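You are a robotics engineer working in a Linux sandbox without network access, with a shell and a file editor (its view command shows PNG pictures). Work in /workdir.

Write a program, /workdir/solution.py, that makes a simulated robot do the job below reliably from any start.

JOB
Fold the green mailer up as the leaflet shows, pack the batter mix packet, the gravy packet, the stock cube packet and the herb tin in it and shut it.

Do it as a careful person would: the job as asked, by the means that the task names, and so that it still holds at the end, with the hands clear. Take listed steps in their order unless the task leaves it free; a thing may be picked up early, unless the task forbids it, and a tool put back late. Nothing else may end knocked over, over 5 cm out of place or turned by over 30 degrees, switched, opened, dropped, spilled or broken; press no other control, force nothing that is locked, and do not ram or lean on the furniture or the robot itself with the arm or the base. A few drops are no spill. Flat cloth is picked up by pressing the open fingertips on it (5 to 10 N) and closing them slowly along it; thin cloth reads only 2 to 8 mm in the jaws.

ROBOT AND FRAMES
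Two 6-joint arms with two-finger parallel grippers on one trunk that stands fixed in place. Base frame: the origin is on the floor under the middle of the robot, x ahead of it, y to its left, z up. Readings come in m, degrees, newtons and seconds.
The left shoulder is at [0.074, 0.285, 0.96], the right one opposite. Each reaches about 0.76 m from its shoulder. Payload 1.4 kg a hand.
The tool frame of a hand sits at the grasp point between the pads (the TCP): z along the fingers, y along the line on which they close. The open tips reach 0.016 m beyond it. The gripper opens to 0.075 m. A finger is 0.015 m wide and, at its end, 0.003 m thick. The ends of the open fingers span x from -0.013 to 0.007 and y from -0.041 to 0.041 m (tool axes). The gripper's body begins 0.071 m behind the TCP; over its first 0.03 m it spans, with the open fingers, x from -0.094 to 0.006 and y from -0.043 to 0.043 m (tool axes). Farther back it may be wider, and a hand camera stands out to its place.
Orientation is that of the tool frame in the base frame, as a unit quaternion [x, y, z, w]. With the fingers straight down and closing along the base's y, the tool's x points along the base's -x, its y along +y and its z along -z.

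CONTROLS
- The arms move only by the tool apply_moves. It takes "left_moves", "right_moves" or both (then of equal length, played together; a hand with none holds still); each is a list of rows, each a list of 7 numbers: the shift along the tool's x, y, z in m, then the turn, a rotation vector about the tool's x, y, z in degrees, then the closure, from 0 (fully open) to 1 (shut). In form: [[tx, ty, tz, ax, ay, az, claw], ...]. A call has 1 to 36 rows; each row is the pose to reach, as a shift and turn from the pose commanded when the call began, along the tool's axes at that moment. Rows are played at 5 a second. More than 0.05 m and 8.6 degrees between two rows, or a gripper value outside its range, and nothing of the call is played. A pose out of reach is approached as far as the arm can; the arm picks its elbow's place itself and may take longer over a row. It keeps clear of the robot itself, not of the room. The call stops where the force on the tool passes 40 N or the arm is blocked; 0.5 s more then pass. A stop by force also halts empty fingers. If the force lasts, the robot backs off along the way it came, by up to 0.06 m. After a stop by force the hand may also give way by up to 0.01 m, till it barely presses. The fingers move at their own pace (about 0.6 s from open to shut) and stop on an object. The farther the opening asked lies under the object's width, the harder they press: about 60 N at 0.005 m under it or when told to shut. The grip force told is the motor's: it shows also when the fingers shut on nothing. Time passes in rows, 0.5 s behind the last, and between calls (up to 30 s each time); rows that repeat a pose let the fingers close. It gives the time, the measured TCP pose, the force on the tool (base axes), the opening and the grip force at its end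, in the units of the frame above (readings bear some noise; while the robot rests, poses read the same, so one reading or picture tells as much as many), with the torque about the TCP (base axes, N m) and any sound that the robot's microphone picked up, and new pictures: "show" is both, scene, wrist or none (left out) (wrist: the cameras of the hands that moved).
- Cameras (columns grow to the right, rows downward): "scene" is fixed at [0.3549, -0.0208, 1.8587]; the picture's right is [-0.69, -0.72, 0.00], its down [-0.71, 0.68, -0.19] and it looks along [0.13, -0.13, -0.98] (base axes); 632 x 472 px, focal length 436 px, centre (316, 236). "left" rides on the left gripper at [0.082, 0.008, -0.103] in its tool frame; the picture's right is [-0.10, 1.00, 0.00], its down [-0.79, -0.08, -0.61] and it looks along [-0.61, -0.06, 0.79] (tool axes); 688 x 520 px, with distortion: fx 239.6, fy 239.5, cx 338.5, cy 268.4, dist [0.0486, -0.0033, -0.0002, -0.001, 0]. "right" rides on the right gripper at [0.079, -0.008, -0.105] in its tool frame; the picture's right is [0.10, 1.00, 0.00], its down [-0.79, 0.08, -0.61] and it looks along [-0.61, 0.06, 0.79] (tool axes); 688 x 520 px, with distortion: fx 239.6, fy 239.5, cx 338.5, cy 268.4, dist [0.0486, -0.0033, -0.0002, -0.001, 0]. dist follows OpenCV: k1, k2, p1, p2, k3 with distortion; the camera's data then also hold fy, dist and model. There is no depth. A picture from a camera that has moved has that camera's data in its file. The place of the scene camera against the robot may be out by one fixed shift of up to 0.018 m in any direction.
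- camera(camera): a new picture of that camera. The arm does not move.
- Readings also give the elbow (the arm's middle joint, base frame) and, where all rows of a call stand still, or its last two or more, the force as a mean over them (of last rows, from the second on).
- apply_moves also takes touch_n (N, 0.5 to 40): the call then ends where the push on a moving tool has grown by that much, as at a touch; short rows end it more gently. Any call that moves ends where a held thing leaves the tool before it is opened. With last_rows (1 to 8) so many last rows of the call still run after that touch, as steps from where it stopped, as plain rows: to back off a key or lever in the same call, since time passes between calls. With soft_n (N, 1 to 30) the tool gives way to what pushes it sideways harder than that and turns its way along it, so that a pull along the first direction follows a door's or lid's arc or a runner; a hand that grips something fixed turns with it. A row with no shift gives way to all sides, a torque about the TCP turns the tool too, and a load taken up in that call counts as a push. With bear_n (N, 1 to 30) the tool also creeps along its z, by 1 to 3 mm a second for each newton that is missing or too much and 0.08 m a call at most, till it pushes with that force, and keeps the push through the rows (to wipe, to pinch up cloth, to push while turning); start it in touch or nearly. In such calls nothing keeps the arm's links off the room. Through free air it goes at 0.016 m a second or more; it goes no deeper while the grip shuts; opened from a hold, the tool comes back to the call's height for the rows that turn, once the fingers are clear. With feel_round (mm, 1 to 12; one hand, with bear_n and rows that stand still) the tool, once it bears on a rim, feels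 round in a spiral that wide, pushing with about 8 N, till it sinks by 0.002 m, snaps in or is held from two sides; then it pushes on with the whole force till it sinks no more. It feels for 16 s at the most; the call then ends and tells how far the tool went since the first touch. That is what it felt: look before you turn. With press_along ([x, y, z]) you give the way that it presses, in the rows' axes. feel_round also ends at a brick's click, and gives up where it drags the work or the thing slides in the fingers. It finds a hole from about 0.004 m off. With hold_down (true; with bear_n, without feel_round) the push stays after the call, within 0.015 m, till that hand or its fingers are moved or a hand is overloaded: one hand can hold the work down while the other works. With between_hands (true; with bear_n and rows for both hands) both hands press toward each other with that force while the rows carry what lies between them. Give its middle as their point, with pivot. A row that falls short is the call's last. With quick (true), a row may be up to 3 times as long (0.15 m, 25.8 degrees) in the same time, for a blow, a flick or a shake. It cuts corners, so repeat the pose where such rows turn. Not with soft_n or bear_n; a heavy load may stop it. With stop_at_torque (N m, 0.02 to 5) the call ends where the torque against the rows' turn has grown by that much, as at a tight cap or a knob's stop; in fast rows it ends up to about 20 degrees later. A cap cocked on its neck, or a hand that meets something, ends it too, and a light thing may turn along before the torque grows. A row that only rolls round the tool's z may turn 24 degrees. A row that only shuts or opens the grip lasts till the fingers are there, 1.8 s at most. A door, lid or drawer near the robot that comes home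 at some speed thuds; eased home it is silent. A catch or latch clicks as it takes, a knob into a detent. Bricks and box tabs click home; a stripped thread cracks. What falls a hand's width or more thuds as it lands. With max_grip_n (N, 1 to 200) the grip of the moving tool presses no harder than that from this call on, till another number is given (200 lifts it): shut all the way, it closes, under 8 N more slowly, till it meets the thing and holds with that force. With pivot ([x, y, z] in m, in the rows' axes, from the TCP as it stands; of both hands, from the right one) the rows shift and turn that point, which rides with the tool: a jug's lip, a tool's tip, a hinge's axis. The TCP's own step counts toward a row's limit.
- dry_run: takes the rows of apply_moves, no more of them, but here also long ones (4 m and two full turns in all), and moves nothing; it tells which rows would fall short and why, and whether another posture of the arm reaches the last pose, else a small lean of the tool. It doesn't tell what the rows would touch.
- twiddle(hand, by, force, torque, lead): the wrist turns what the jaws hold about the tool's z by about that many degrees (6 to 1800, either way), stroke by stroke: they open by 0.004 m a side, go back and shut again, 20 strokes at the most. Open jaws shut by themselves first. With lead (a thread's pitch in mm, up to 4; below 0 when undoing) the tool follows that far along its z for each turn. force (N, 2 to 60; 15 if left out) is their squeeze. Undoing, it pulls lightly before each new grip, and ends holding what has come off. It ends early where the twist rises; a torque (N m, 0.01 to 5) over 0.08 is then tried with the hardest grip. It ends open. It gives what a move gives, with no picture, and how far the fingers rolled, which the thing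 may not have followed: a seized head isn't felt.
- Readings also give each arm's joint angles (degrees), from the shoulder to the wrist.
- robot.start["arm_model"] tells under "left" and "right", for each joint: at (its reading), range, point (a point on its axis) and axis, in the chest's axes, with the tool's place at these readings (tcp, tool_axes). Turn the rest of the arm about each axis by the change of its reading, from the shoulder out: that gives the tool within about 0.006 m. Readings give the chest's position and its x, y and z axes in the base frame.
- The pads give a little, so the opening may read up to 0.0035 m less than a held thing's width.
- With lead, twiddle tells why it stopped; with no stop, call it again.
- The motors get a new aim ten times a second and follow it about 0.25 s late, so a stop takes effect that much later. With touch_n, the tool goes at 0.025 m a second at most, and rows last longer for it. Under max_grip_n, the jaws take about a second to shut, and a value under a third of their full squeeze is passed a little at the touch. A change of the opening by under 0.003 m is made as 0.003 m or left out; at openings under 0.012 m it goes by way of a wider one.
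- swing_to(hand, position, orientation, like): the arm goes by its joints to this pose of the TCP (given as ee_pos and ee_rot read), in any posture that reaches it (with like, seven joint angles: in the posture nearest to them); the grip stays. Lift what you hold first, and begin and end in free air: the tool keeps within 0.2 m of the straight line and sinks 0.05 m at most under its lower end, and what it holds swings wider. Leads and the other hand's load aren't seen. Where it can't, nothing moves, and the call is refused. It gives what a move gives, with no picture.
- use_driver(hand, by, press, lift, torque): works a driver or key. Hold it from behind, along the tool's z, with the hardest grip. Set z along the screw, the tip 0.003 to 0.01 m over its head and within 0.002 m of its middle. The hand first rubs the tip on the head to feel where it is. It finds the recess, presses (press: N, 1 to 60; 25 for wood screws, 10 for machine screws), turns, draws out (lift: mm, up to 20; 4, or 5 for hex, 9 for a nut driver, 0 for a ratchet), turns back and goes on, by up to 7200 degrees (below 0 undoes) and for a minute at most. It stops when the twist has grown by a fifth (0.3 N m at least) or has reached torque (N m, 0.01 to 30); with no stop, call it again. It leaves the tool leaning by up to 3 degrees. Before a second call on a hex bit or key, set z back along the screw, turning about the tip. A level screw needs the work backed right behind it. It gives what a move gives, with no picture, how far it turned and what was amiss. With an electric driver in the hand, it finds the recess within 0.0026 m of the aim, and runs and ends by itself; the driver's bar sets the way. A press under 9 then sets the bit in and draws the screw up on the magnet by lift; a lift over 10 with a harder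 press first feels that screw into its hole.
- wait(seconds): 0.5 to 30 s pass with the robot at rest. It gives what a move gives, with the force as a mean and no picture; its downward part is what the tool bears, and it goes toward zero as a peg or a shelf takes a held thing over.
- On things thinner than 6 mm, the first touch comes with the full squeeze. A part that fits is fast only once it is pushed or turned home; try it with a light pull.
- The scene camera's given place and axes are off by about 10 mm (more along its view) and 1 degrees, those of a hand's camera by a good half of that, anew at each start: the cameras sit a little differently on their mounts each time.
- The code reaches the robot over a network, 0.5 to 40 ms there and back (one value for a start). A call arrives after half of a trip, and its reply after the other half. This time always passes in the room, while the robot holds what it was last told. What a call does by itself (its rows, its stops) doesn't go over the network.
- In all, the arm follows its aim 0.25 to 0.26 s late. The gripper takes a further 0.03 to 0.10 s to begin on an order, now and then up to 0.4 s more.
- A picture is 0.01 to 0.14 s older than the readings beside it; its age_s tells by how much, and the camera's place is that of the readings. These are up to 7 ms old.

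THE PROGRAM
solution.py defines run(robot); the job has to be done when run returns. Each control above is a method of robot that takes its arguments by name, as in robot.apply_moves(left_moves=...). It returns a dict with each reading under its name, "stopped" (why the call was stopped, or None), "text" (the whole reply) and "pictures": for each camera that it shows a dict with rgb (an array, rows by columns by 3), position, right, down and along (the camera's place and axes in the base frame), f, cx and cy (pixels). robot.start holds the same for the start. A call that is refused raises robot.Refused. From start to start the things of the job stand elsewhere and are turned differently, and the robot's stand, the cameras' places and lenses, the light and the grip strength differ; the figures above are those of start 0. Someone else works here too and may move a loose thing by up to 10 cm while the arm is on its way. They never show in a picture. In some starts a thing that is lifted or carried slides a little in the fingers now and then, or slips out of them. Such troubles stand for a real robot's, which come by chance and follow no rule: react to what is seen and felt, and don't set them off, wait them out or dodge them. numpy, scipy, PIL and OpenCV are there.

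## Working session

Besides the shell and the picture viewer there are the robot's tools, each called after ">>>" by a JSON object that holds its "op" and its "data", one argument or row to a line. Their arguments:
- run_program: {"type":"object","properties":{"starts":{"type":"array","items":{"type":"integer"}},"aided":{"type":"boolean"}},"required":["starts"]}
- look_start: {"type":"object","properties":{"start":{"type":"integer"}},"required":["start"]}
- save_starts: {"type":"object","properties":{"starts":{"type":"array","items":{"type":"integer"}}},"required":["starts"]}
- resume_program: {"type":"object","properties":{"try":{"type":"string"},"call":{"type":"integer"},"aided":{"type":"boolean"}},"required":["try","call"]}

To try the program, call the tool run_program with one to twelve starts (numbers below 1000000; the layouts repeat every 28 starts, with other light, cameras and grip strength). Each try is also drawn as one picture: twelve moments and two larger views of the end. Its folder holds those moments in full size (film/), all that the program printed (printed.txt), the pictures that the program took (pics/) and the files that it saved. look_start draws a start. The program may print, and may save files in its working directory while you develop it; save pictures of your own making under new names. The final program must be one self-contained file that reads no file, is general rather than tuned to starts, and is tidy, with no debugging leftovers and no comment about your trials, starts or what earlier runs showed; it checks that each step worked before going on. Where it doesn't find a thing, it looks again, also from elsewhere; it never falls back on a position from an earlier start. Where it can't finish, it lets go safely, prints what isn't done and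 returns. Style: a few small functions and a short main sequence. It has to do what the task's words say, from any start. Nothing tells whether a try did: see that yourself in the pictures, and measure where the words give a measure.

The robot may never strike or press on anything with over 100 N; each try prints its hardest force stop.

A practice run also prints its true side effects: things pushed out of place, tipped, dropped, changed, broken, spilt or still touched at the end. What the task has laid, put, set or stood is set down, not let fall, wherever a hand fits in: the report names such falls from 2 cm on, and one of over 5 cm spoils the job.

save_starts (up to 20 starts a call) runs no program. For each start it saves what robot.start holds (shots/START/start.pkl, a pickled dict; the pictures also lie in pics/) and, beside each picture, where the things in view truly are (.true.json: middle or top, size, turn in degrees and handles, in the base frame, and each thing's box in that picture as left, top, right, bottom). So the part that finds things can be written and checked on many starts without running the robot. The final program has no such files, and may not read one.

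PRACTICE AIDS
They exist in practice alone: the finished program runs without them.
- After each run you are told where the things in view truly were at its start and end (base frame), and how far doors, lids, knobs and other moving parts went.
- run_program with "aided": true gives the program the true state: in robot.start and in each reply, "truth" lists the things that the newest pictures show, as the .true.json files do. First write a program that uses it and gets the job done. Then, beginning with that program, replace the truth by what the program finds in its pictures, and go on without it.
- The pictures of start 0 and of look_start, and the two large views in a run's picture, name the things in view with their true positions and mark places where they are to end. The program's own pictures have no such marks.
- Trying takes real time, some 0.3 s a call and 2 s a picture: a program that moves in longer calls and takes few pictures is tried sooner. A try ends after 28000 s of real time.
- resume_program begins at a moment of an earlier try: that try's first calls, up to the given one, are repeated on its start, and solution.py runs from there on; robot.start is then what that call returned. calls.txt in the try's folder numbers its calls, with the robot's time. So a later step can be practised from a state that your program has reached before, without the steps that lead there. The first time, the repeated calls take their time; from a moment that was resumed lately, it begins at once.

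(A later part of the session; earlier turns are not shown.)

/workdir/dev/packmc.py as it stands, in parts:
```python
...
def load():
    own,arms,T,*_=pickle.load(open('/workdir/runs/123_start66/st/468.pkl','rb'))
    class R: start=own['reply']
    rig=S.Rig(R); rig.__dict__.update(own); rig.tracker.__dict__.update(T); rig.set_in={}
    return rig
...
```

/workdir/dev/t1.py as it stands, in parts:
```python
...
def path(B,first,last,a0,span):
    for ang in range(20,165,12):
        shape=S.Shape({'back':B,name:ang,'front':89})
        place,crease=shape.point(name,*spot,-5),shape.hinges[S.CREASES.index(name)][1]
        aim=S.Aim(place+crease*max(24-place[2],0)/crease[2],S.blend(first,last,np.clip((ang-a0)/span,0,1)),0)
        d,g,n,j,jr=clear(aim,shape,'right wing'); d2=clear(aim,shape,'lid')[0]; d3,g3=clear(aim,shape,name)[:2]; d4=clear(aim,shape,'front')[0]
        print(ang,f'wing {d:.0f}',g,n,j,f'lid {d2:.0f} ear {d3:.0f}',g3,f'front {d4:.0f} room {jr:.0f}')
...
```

View /workdir/runs/142_start184/film.png

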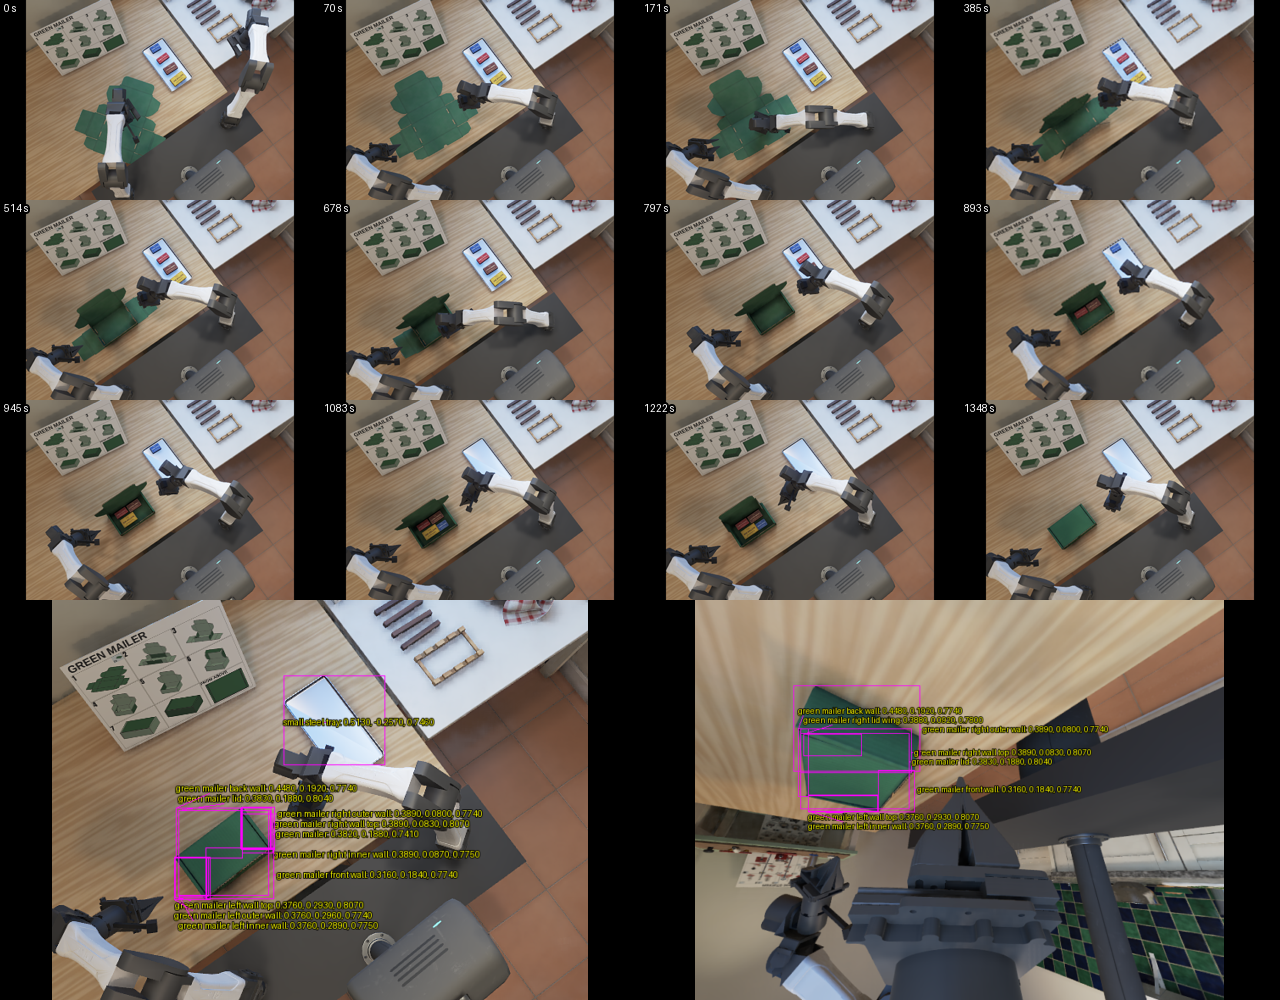

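View /workdir/runs/142_start190/film.png

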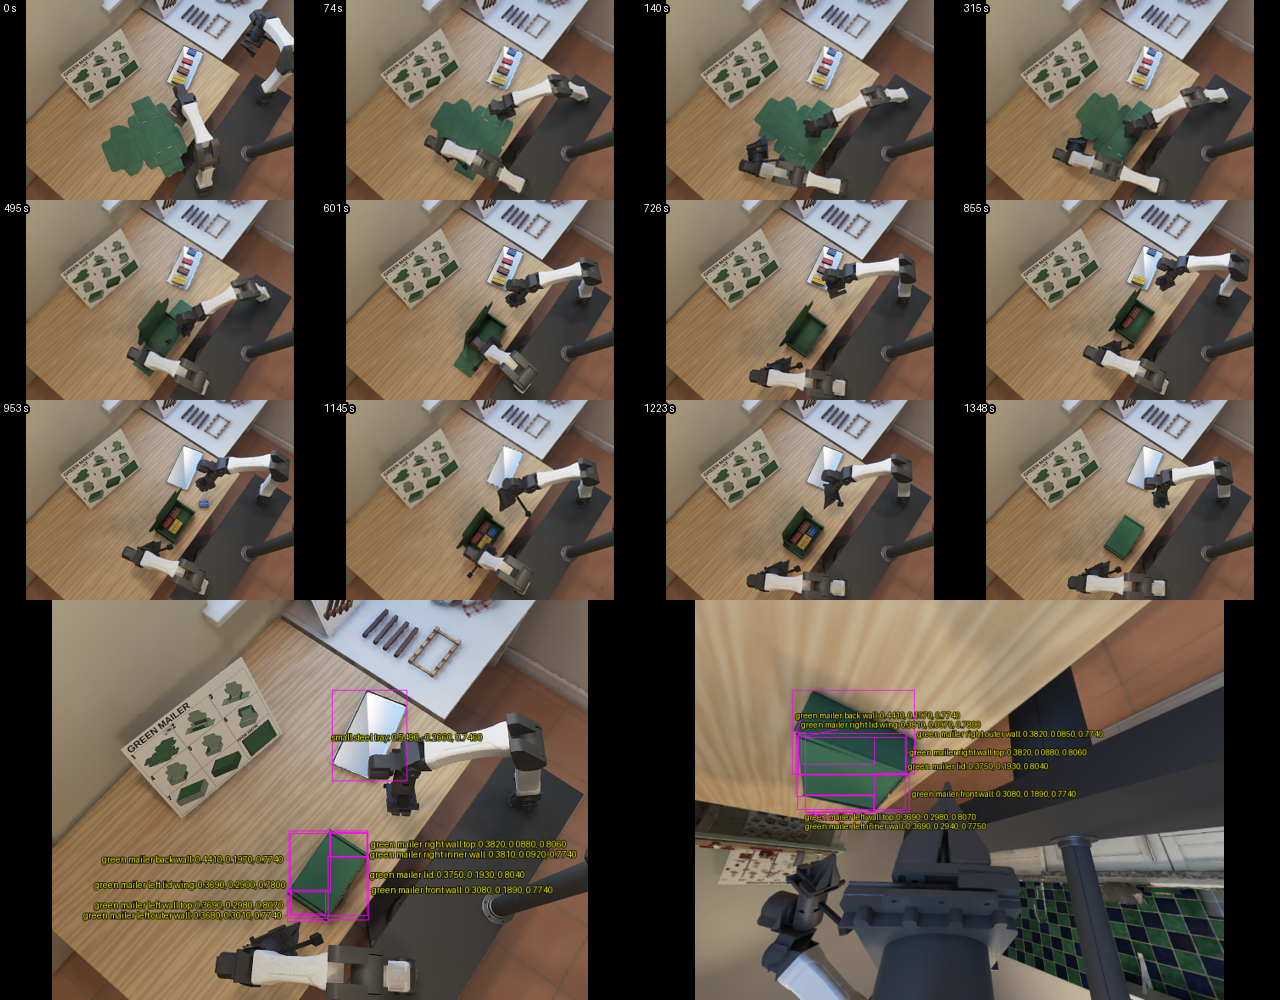

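```bash
cd /workdir; ls runs/142_start184; ls runs/142_start184/pics | wc -l; ls runs/142_start184/pics | tail -5; ls runs/142_start184/film; head -c 600 runs/142_start184/calls.txt; cat src/f_pack.py
```

```text
calls.txt
film
film.png
pics
printed.txt
solution.py
368
994_left.png
995_right.json
995_right.png
997_left.json
997_left.png
00_0s.png
01_70s.png
02_171s.png
03_385s.png
04_514s.png
05_678s.png
06_797s.png
07_893s.png
08_945s.png
09_1083s.png
10_1222s.png
11_1348s.png
1 6.0 s apply_moves
2 10.1 s apply_moves
3 10.1 s camera
4 10.2 s camera
5 10.2 s camera
6 11.3 s camera
7 11.4 s camera
8 11.4 s camera
9 16.4 s apply_moves
10 19.8 s apply_moves
11 19.9 s camera
12 19.9 s camera
13 20.0 s camera
14 24.3 s apply_moves
15 27.3 s apply_moves
16 27.3 s camera
17 27.4 s camera
18 27.4 s camera
19 32.4 s apply_moves
20 37.7 s apply_moves
21 37.7 s camera
22 37.7 s camera
23 37.8 s camera
24 39.2 s apply_moves
25 40.3 s apply_moves
26 41.1 s apply_moves
27 43.2 s apply_moves
28 45.0 s apply_moves
29 46.2 s apply_moves
30 47.5 s apply_moves
31 48.9 s apply_moves
32 

# ---------------------------------------------------------------- finding the things to pack

Item = namedtuple('Item', 'name size pinkness warmth slot')
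ITEMS = (
    Item('gravy packet', (75, 42, 21), (0.1, 0.42), (-0.12, 9), (42, 33)),
    Item('stock cube packet', (70, 34, 19), (0.33, 9), (0.1, 9), (-44, 35)),
    Item('batter mix packet', (85, 48, 22), (-9, -0.12), (0.14, 9), (-37, -22)),
    Item('herb tin', (58, 40, 20), (0, 9), (-9, -0.31), (50, -24)),
)
CELL = 1.5
Top = namedtuple('Top', 'place rot size score', defaults=[np.eye(3), None, 0])


def likeness(view, lens, item, plane, reach, strictness=0):
    """A map of a plane: 1 where the picture has the item's colour, and -1 where it hasn't."""
    cells = np.dstack(np.meshgrid(*(np.arange(-half, half + 0.1, CELL) for half in reach)))
    pixels = np.float32(view.pixels(lens, plane.place + cells @ plane.rot.T[:2]))
    unlettered = cv2.morphologyEx(cv2.remap(view.rgb, pixels, None, cv2.INTER_LINEAR), cv2.MORPH_OPEN,
                                  cv2.getStructuringElement(cv2.MORPH_ELLIPSE, (7, 7)))
    red, green, blue = cv2.split(np.log(unlettered + np.float32(15 + 0.23 * np.percentile(unlettered, 85))))
    margins = [np.minimum(tint - low, high - tint) for tint, (low, high) in
               ((red - 2 * green + blue, item.pinkness), (red - blue, item.warmth))]
    return np.clip((np.minimum(*margins) - strictness) / 0.04, -1, 1)


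def stencil(size, yaw, eye):
    """Plus on an item's top and minus round it, leaving out where the eye sees its sides and their mirror image."""
    top = vec((1, 1), (-1, 1), (-1, -1), (1, -1)) * size[:2] / 2 @ rz(-yaw)[:2, :2]
    mirrored = top + np.clip((eye[:2] - top) * 2 * size[2] / (eye[2] + 2 * size[2]), -45, 45)
    on_top, outline = np.zeros((2, 141, 141), np.float32)
    for picture, corners in ((on_top, top), (outline, np.r_[top, mirrored])):
        cv2.fillConvexPoly(picture, cv2.convexHull(np.int32((corners / CELL + 70) * 16)), 1, shift=4)
    ring = cv2.dilate(outline, np.ones((11, 11))) - outline
    return (on_top / on_top.sum() - ring / ring.sum()) / 2


def fit_top(view, lens, item, top, reach):
    """Move and turn an item's top, within reach, to where it suits the picture best."""
    for reach, yaws in ((reach, range(-90, 90, 10)), ((24, 24), range(-20, 21))):
        maps, fits = [likeness(view, lens, item, top, vec(*reach) + 70 * CELL, level) for level in (0, 0.03, 0.06)], []
        for yaw in yaws:
            weights = stencil(top.size, yaw, (lens.eye - top.place) @ top.rot)
            for evidence in maps:
                _, score, _, cell = cv2.minMaxLoc(cv2.matchTemplate(evidence, weights, cv2.TM_CCORR))
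                fits.append((score, yaw, cell))
        score, yaw, cell = max(fits)
        top = Top(top.place + top.rot[:, :2] @ (vec(*cell) * CELL - reach), top.rot @ rz(yaw), top.size, score)
    return top


def find(rig, view, item, near, reach):
    """The top of an item that lies flat or stands on its long edge, if the picture shows it near a place."""
    length, width, height = item.size
    lying, standing = (fit_top(view, rig.lens(view), item, Top(vec(*near.place[:2], size[2] + 3), near.rot, size), reach)
                       for size in (item.size, (length, height, width)))
    if lying.score < 0.7 < standing.score and standing.score > lying.score + 0.17:
        return standing
    return lying if lying.score > 0.55 else None


LOOKOUTS = (((400, -130, 170), (60, 20, 15)), ((420, -280, 190), (0, 0, 0)), ((520, -200, 190), (20, 10, 35)),
            ((330, 0, 190), (50, 50, 15)), ((330, -420, 190), (-30, -30, 0)))


def search(rig, item, first=0):
    """Look for an item all over the table, from one place after another, asking less and less of how plainly it shows."""
    best, enough = Top(None), 0.86
    for place, leaning in LOOKOUTS[first:] + LOOKOUTS[:first]:
        rig.right.travel(rig.local(Aim(vec(*place), lean(*leaning), FULL_GAP)))
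        for camera in ('right', 'scene'):
            top = find(rig, rig.view(camera), item, rig.local(Top(vec(500, -60, 0))), (300, 480))
            if top and top.score > best.score:
                best = top
            if best.score > enough:
                return best
            enough -= 0.04
    raise Unfinished(f"the {item.name} isn't to be seen")


# ---------------------------------------------------------------- packing

EASY_REACH, SLOT_REACH = 535, 592


def astride_item(arm, place, rolls, crosswise, gap):
    """The jaws at a place, as near upright as the arm's reach and the room allow; None if it is out of reach.

    Beside the mailer, a wrist rolled far inward is shunned: on the way there its camera sweeps past the lid.
    """
    def cost(option):
        tilt, cross, aim = option
        by_mailer = (arm.crowding([aim]) - arm.crowding([aim], False)) * (gap > 0)
        inward = max(arm.plain_joints(aim)[5] - 50, 0) * (place[1] > -60)
        return abs(tilt - 12) + 3 * abs(cross) + inward + (by_mailer + arm.crowding([shifted(aim, 60 * UP)], False)) / 10

    def in_reach(option):
        return all(joint_room(arm.plain_joints(shifted(option[2], height * UP))) > 4 for height in (0, 60))

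    options = [(tilt, cross, Aim(place, turn(heading(roll) * cross) @ lean(roll, roll, tilt), gap))
               for roll in rolls for cross in crosswise for tilt in range(-12, 37, 4)]
    return min(filter(in_reach, options), key=cost, default=[None])[-1]


def hooking(arm, top):
    """The shut fingers laid over an item's far edge."""
    yaw, (_, bearing) = atan(top.rot[1, 0], top.rot[0, 0]), arm.from_shoulder(top.place)
    quarters = round((bearing - yaw) / 90)
    away = np.clip(yaw + 90 * quarters, bearing - 15, bearing + 15)
    return Aim(top.place + heading(away) * (top.size[quarters % 2] / 2 + 11) - 5 * UP, lean(away + 85, away, 55), 0)


def taking(arm, top):
    """The open jaws astride an item or, if it is too far off for that, the shut ones behind it."""
    yaw = atan(top.rot[1, 0], top.rot[0, 0])
    place = vec(*top.place[:2], max(top.size[2] - 26, 4))
    return astride_item(arm, place, (yaw, yaw + 180), (-14, -8, -4, 0, 4, 8), max(top.size[1], 34) + 17) or hooking(arm, top)


def drawn_in(arm, aim):
    """Where fingers that are hooked over an item draw it to."""
    return shifted(aim, min(arm.from_shoulder(aim.place)[0] - EASY_REACH, 90) * unit(-aim.rot[:, 2] * LEVEL))


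def room_left(arm, shape, aim):
    """How near to the mailer the arm comes while it takes an item by an aim."""
    stations = [aim, shifted(aim, 60 * UP)] + ([] if aim.gap else [drawn_in(arm, aim)])
    balls = [arm_balls(arm.hand, arm.plain_joints(station), aim.gap) for station in stations]
    return min(min(shape.distance(middles) - radii) for middles, radii in balls)


def packing_spot(rig, top):
    """The place nearest the right arm at which the mailer leaves it room to take an item, were that even a bit farther off."""
    arm, angles = rig.right, rig.tracker.angles()
    aims = [taking(arm, shifted(top, farther * heading(arm.from_shoulder(top.place)[1]))) for farther in (0, 15)]
    return max((vec(rig.spot[0], y, TABLE) for y in range(65, 250, 20)),
               key=lambda spot: min(45, *(room_left(arm, Shape(angles, spot, SQUARE_ON), aim) for aim in aims)))


def is_in_the_way(rig, top, aim):
    return room_left(rig.right, rig.tracker.shape(), aim) < 18 and not lies_at(rig, packing_spot(rig, top))


def close_in(rig, item, top):
    """Go over an item till the hand's camera shows it right below, unless the mailer's walls hide it from there.

    Gives its top and the aim that takes it, or no aim if the mailer has to be moved first.
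    """
    for slack in (10, 13, 18, 24, 24):
        aim = taking(rig.right, top)
        if not is_inside(top) and is_in_the_way(rig, top, aim):
            return top, None
        rig.right.travel(shifted(aim, 25 * UP - (60 if is_inside(top) else 40) * aim.rot[:, 2]))
        last, top = top, find(rig, rig.view('right'), item, top, (150, 150))
        if not top and is_inside(last):
            return last, aim
        if not top:
            break
        if np.linalg.norm(top.place - last.place) < slack and abs(turn_between(last.rot, top.rot)[2]) < 0.8 * slack:
            return top, Aim(aim.place + top.place - last.place, top.rot @ last.rot.T @ aim.rot, aim.gap)
    raise Stopped(f"the {item.name} isn't where it was seen")


def lower(arm, aim):
    """Go down along the fingers till they touch, or what they hold does. Gives their height."""
    arm.move(shifted(aim, 10 * UP - 28 * aim.rot[:, 2]), step=15, track=2, hold=3)
    arm.move(aim, Aim(force=-UP), step=6, track=2, most=1)
    return arm.felt_place()[2]


def draw_nearer(arm, aim):
    lower(arm, aim)
    arm.move(Aim(force=-2.5 * UP), Aim(drawn_in(arm, aim).place), step=8, track=3, most=2)
    arm.withdraw()


def pick_up(arm, item, top, aim):
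    """Take an item by its sides. If the jaws stay too wide, they hold the tray's rim too, and go again above that."""
    height = lower(arm, aim)
    arm.move(Aim(vec(*aim.place[:2], height + 2), force=NO_FORCE), keep=True)
    arm.grip(0, 12)
    if arm.opening() > top.size[1] + 2:
        arm.grip(aim.gap, rows=3)
        arm.move(Aim(vec(*aim.place[:2], min(height + 11, top.size[2] - 2))), track=2, hold=3)
        arm.grip(0)
    if not item.size[2] - 5 < arm.opening() < item.size[1] + 3:
        raise Stopped(f'the jaws missed the {item.name}')
    arm.rig.set_in[item] = False
    arm.move(shifted(arm.aim(), -95 * aim.rot[:, 2] if is_inside(top) else 55 * UP), step=15)


def set_down(arm, aim):
    """Lower what the jaws hold, and let go if it rests on something low. Tells whether it was set down."""
    if lower(arm, aim) > 48 or not arm.is_carrying():
        return False
    arm.withdraw(arm.opening() + 10, -100 * aim.rot[:, 2])
    return True


def carry_in(rig, item):
    """Carry an item to its slot and set it down, the hand leaning away from the lid."""
    arm, slot = rig.right, vec(*item.slot, CARD + 1)
    if arm.from_shoulder(slot)[0] > SLOT_REACH:
        bring_to(rig, vec(rig.spot[0], 110, TABLE))
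    aim = astride_item(arm, slot, [180], [-14 * (slot[1] > 0)], 0) or Aim(slot, lean(180, 150, 30), 0)
    for goal in (Aim(vec(min(arm.aim().place[0], 190), -10, 110), aim.rot, 0), shifted(aim, 10 * UP - 100 * aim.rot[:, 2])):
        arm.travel(goal)
        if not arm.is_carrying():
            return False
    rig.glance('right')
    return set_down(arm, aim)


def look_inside(rig):
    rig.right.travel(Aim(vec(10, -10, 115), lean(180, 175, 14), FULL_GAP))
    return rig.glance('right')


def is_inside(top):
    return all(abs(top.place[:2]) < (100, 66))


def reach_for(rig, item, effort):
    """Find an item, bring it and the mailer within reach, and go over it."""
    top = item in rig.set_in and find(rig, look_inside(rig), item, Top(UP), (75, 51))
    if top and is_inside(top):
        return close_in(rig, item, top)
    top = search(rig, item, effort)
    for _ in range(5):
        spot = packing_spot(rig, top)
        if not lies_at(rig, spot) or not rig.set_in:
            bring_to(rig, spot)
            look_inside(rig)
            top = search(rig, item, effort)
        top, aim = close_in(rig, item, top)
        if aim and aim.gap:
            return top, aim
        if aim:
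            draw_nearer(rig.right, aim)
            top = search(rig, item, effort)
    raise Stopped(f'the {item.name} is out of reach')


def pack_item(rig, item, effort):
    """Take an item to its slot. If it can't be set down there, put it back."""
    arm, (top, aim) = rig.right, reach_for(rig, item, effort)
    source = Aim(rig.to_base(aim.place) - TABLE * UP, rig.axes() @ aim.rot, 0)
    pick_up(arm, item, top, aim)
    try:
        rig.set_in[item] = carry_in(rig, item)
    finally:
        if arm.is_carrying():
            arm.move(Aim(vec(*arm.aim().place[:2], 115), force=NO_FORCE))
            arm.travel(shifted(rig.local(source), 110 * UP))
            set_down(arm, rig.local(source))
    if not rig.set_in[item]:
        raise Stopped(f"the {item.name} didn't get to its place")


def is_packed(rig, item):
    """Whether an item was set down in the mailer, and lies clear of where the wings and the tuck flap come down."""
    if not rig.set_in.get(item):
        return False
    view = look_inside(rig)
    top = find(rig, view, item, Top(UP), (75, 51))
    if top:
        half = abs(top.rot) @ top.size / 2
        return abs(top.place[0]) + half[0] < 91 and -58 < top.place[1] - half[1] < 50
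    inside = likeness(view, rig.lens(view), item, Top(24 * UP), (96, 63))
    return np.sum(inside > 0) * CELL ** 2 > 0.35 * item.size[0] * item.size[1]


def pack(rig):
    """Pack first what is easy to reach, and at the end see that none has been pushed aside."""
    def remoteness(item):
        aim = taking(rig.right, search(rig, item))
        return 0 if aim.gap else rig.right.from_shoulder(aim.place)[0]

    for item in [*sorted(ITEMS, key=remoteness), *ITEMS]:
        until(rig, lambda: is_packed(rig, item), pack_item, item)
    rig.right.stand_back()
    rig.spot = BEST_SPOT
```

```bash
cd /workdir; for s in 184 190; do echo == $s; awk '{$1="";$2="";$3="";print}' runs/142_start$s/calls.txt | sort | uniq -c | sort -rn | head; done; for s in 182 183 185 186 187 188 189 191 192 193; do awk 'NF>4' runs/142_start$s/calls.txt | head -3; done
cat > dev/last_open.py <<'E'
import sys, glob, os
from PIL import Image, ImageDraw
run = sys.argv[1]
dirs = sorted(glob.glob(f'/workdir/runs/{run}_start*'))
W, H = 316, 236
sheet = Image.new('RGB', (W * 6, H * 4))
for i, d in enumerate(dirs):
    fs = sorted(glob.glob(d + '/film/*.png'))
    for j, f in enumerate((fs[9], fs[11])):
        im = Image.open(f).convert('RGB')
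        im = im.resize((W, H))
        ImageDraw.Draw(im).text((3, 3), d[-3:] + ' ' + os.path.basename(f), fill=(255, 255, 0))
        sheet.paste(im, ((i % 3 * 2 + j) * W, i // 3 * H))
sheet.save(f'/workdir/view/open_{run}.png')
E
python3 dev/last_open.py 142
```

```text
== 184
    765    apply_moves
    181    camera
     12    wait
      4    swing_to
== 190
    787    apply_moves
    183    camera
     12    wait
      4    swing_to
```

View /workdir/view/open_142.png

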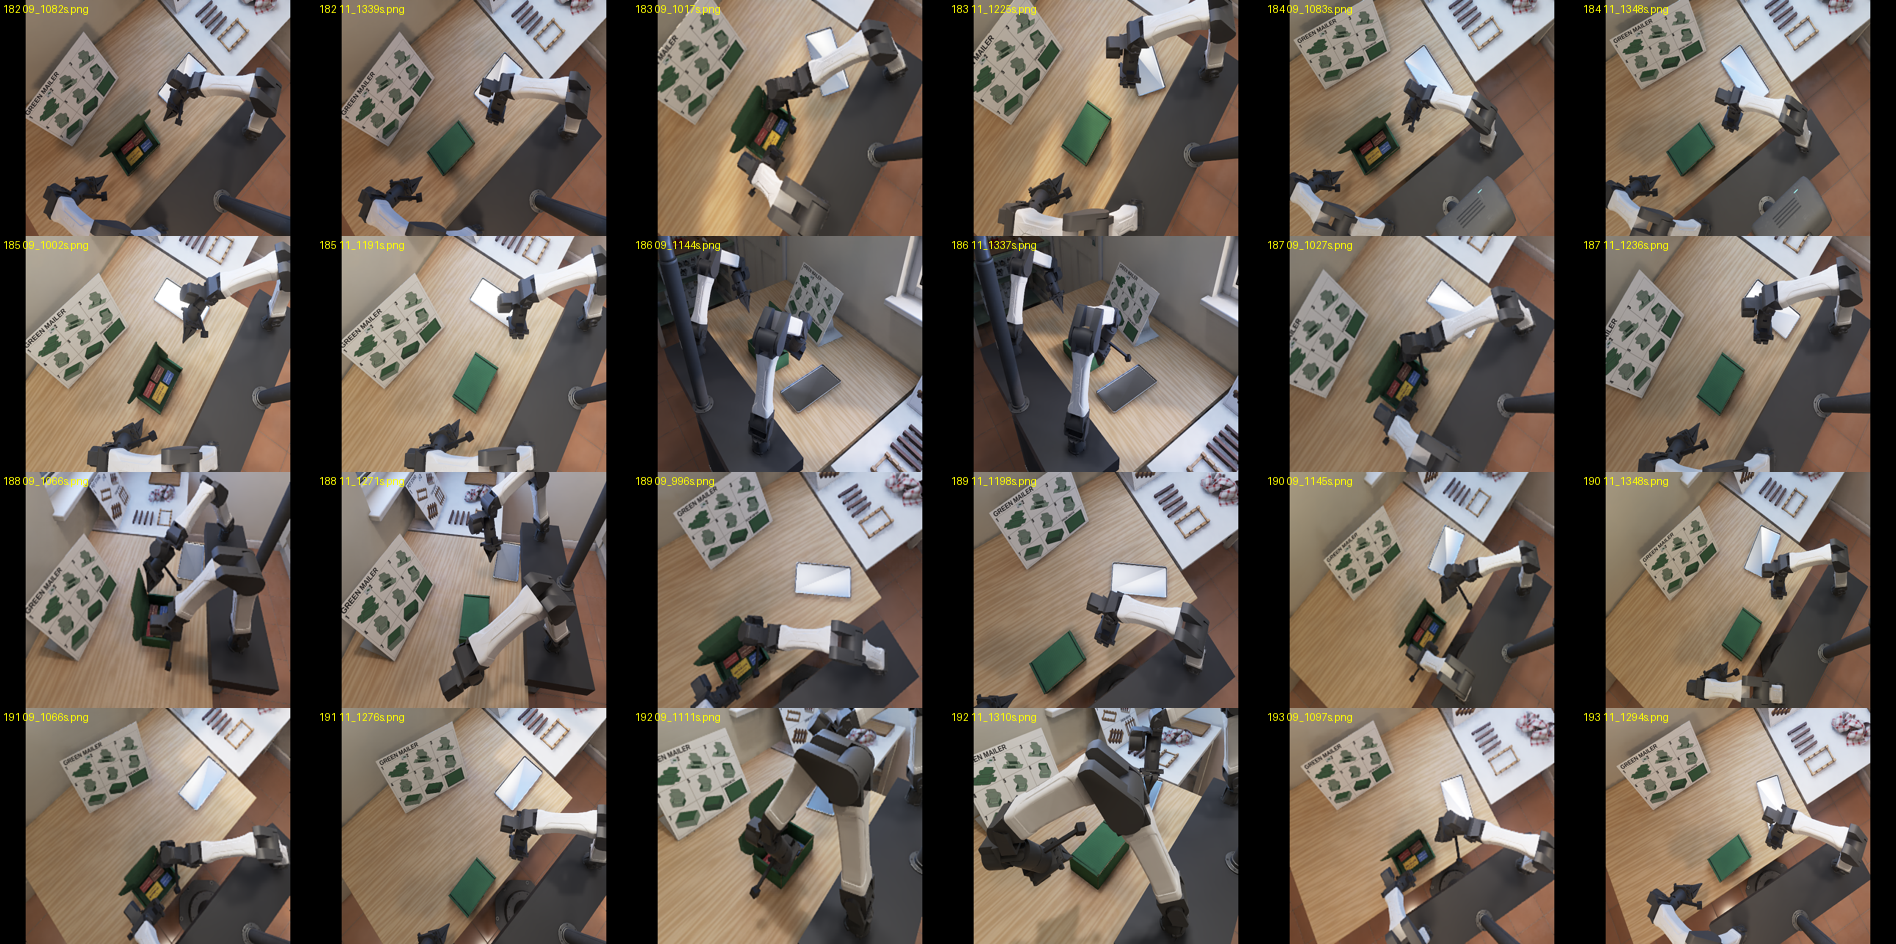

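```bash
cd /workdir; cat > dev/inside_pics.py <<'E'
import sys, glob, os, json, re
import numpy as np
from PIL import Image, ImageDraw
run = sys.argv[1]
dirs = sorted(glob.glob(f'/workdir/runs/{run}_start*'))
W, H = 400, 300
sheet = Image.new('RGB', (W * 4, H * 3))
for i, d in enumerate(dirs):
    fs = sorted(glob.glob(d + '/pics/*_right.png'), key=lambda f: int(os.path.basename(f).split('_')[0]))
    pos = [np.array(json.load(open(f[:-4] + '.json'))['position']) for f in fs]
    best = None
    for k in range(3, len(fs)):
        if all(np.linalg.norm(pos[k] - pos[k - j]) < 0.02 for j in (1, 2, 3)) and k > len(fs) * 0.55 and k < len(fs) - 8:
            im = np.array(Image.open(fs[k]).convert('RGB')).astype(float)
            best = best if best and k - best > 3 and False else k
    im = Image.open(fs[best]).convert('RGB').crop((140, 60, 540, 360))
    ImageDraw.Draw(im).text((3, 3), d[-3:] + ' ' + os.path.basename(fs[best]), fill=(255, 255, 0))
    sheet.paste(im, (i % 4 * W, i // 4 * H))
sheet.save(f'/workdir/view/inside_{run}.png')
E
python3 dev/inside_pics.py 142; cat runs/142_start184/pics/995_right.json; for s in 184 190; do echo; awk '$2>850 && $2<1010 && $4=="camera"{printf "%s@%s ", $1,$2}' runs/142_start$s/calls.txt; echo; ls runs/142_start$s/pics | grep png | awk -F_ '$1>590 && $1<760' | tr '\n' ' '; done
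```

```text
{"position": [0.4087, -0.1502, 0.955], "right": [-0.7978, -0.6002, -0.058], "down": [-0.2847, 0.29, 0.9137], "along": [-0.5316, 0.7454, -0.4022], "f": 239.6, "cx": 338.5, "cy": 268.4, "fy": 239.5, "dist": [0.0486, -0.0033, -0.0002, -0.001, 0], "model": "radial", "age_s": 0.042}
603@853.2 605@857.3 619@876.6 634@893.1 635@893.1 636@893.2 638@895.7 640@899.3 641@900.2 643@904.1 645@910.5 659@928.7 660@928.8 661@928.9 662@928.9 677@945.4 678@945.4 679@945.5 681@948.1 683@951.7 684@952.5 686@956.1 708@984.8 709@984.8 710@984.9 712@987.4 714@992.3 716@997.1 718@999.4 
602_scene.png 603_left.png 604_right.png 606_right.png 608_right.png 609_scene.png 611_right.png 613_right.png 627_right.png 643_scene.png 644_left.png 645_right.png 647_right.png 649_right.png 651_right.png 665_right.png 681_scene.png 682_left.png 683_right.png 685_right.png 687_right.png 688_scene.png 690_right.png 692_right.png 706_right.png 707_scene.png 708_left.png 709_right.png 724_scene.png 725_left.png 726_right.png 728_right.png 730_right.png 731_scene.png 733_right.png 755_scene.png 756_left.png 757_right.png 759_right.png 
630@855.0 631@855.1 632@855.1 634@857.7 636@861.2 638@865.3 652@886.5 653@886.6 654@886.7 655@886.7 670@903.5 671@903.6 672@903.6 674@906.2 676@909.7 677@910.6 679@914.8 681@916.7 696@937.5 712@953.3 713@953.3 714@953.4 716@956.0 718@961.0 721@973.0 735@993.2 736@993.2 737@993.3 739@996.1 741@1000.8 743@1004.2 
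597_scene.png 598_left.png 599_right.png 601_right.png 603_right.png 605_right.png 619_right.png 635_scene.png 636_left.png 637_right.png 639_right.png 641_right.png 642_scene.png 644_right.png 658_right.png 673_scene.png 674_left.png 675_right.png 677_right.png 679_right.png 681_right.png 695_right.png 696_scene.png 697_left.png 698_right.png 713_scene.png 714_left.png 715_right.png 717_right.png 719_right.png 720_scene.png 722_right.png 724_right.png 739_right.png 755_scene.png 756_left.png 757_right.png 759_right.png 
```

View /workdir/view/inside_142.png

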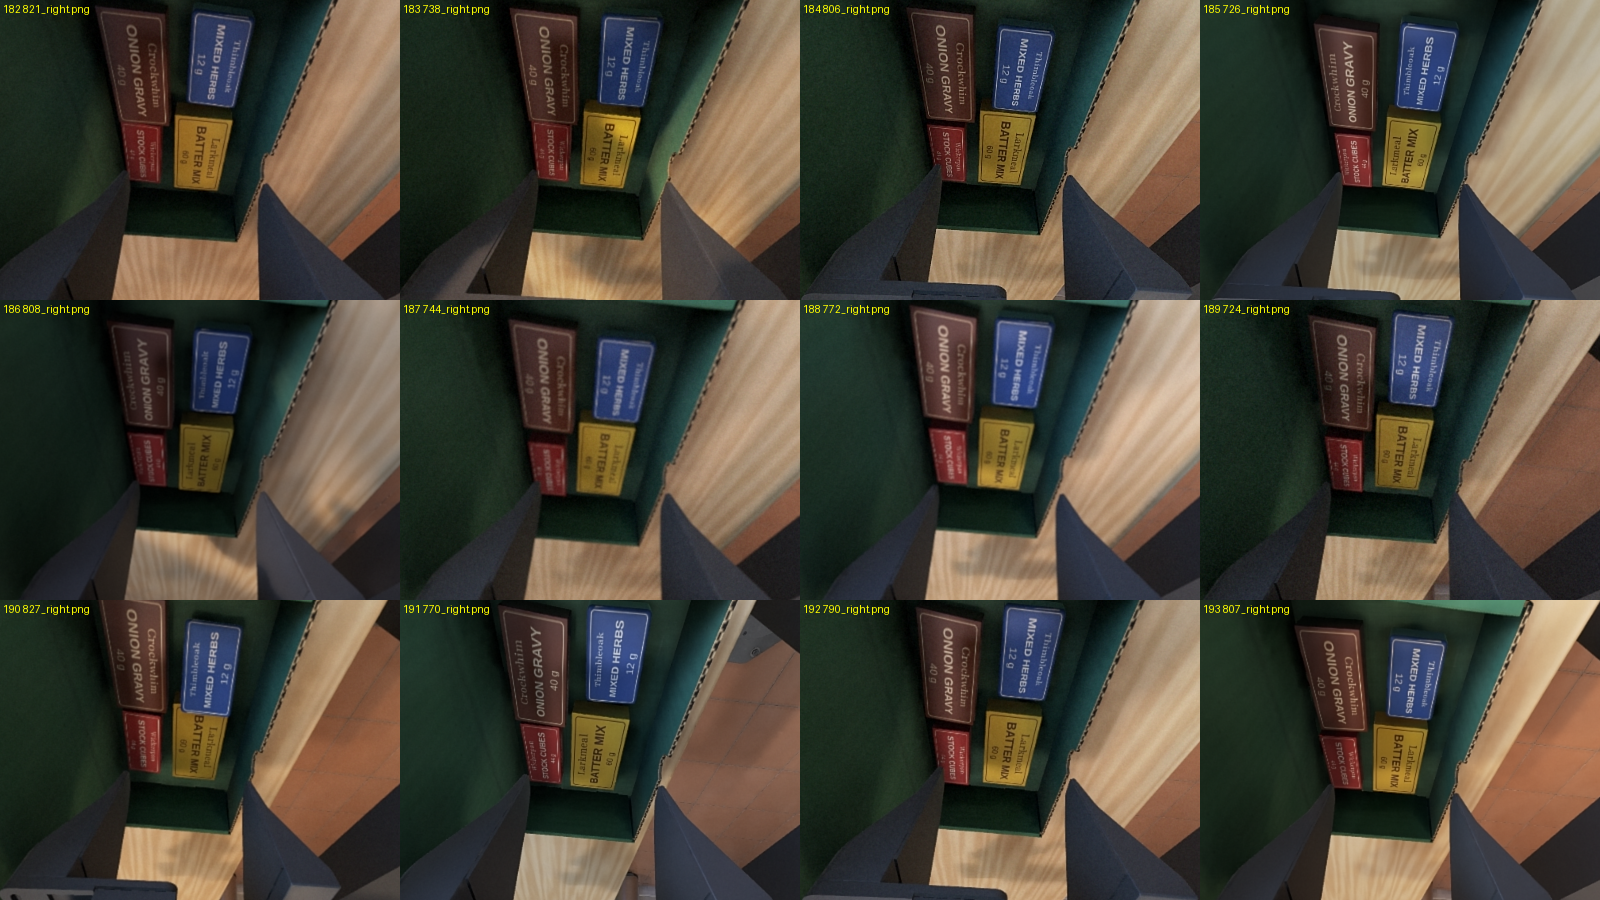

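```bash
cd /workdir; python3 - <<'E'
from PIL import Image, ImageDraw
sel = {'184': '688_scene 692_right 706_right 707_scene 709_right 724_scene 733_right 755_scene'.split(), '190': '681_right 695_right 696_scene 713_scene 720_scene 724_right 739_right 755_scene'.split()}
W,H=470,355
sheet=Image.new('RGB',(W*4,H*4)); i=0
for s,ns in sel.items():
    for n in ns:
        im=Image.open(f'runs/142_start{s}/pics/{n}.png').convert('RGB').resize((W,H)); ImageDraw.Draw(im).text((3,3),s+' '+n,fill=(255,255,0))
        sheet.paste(im,(i%4*W,i//4*H)); i+=1
sheet.save('view/tin_142.png')
E
```

```text
(no output)
```

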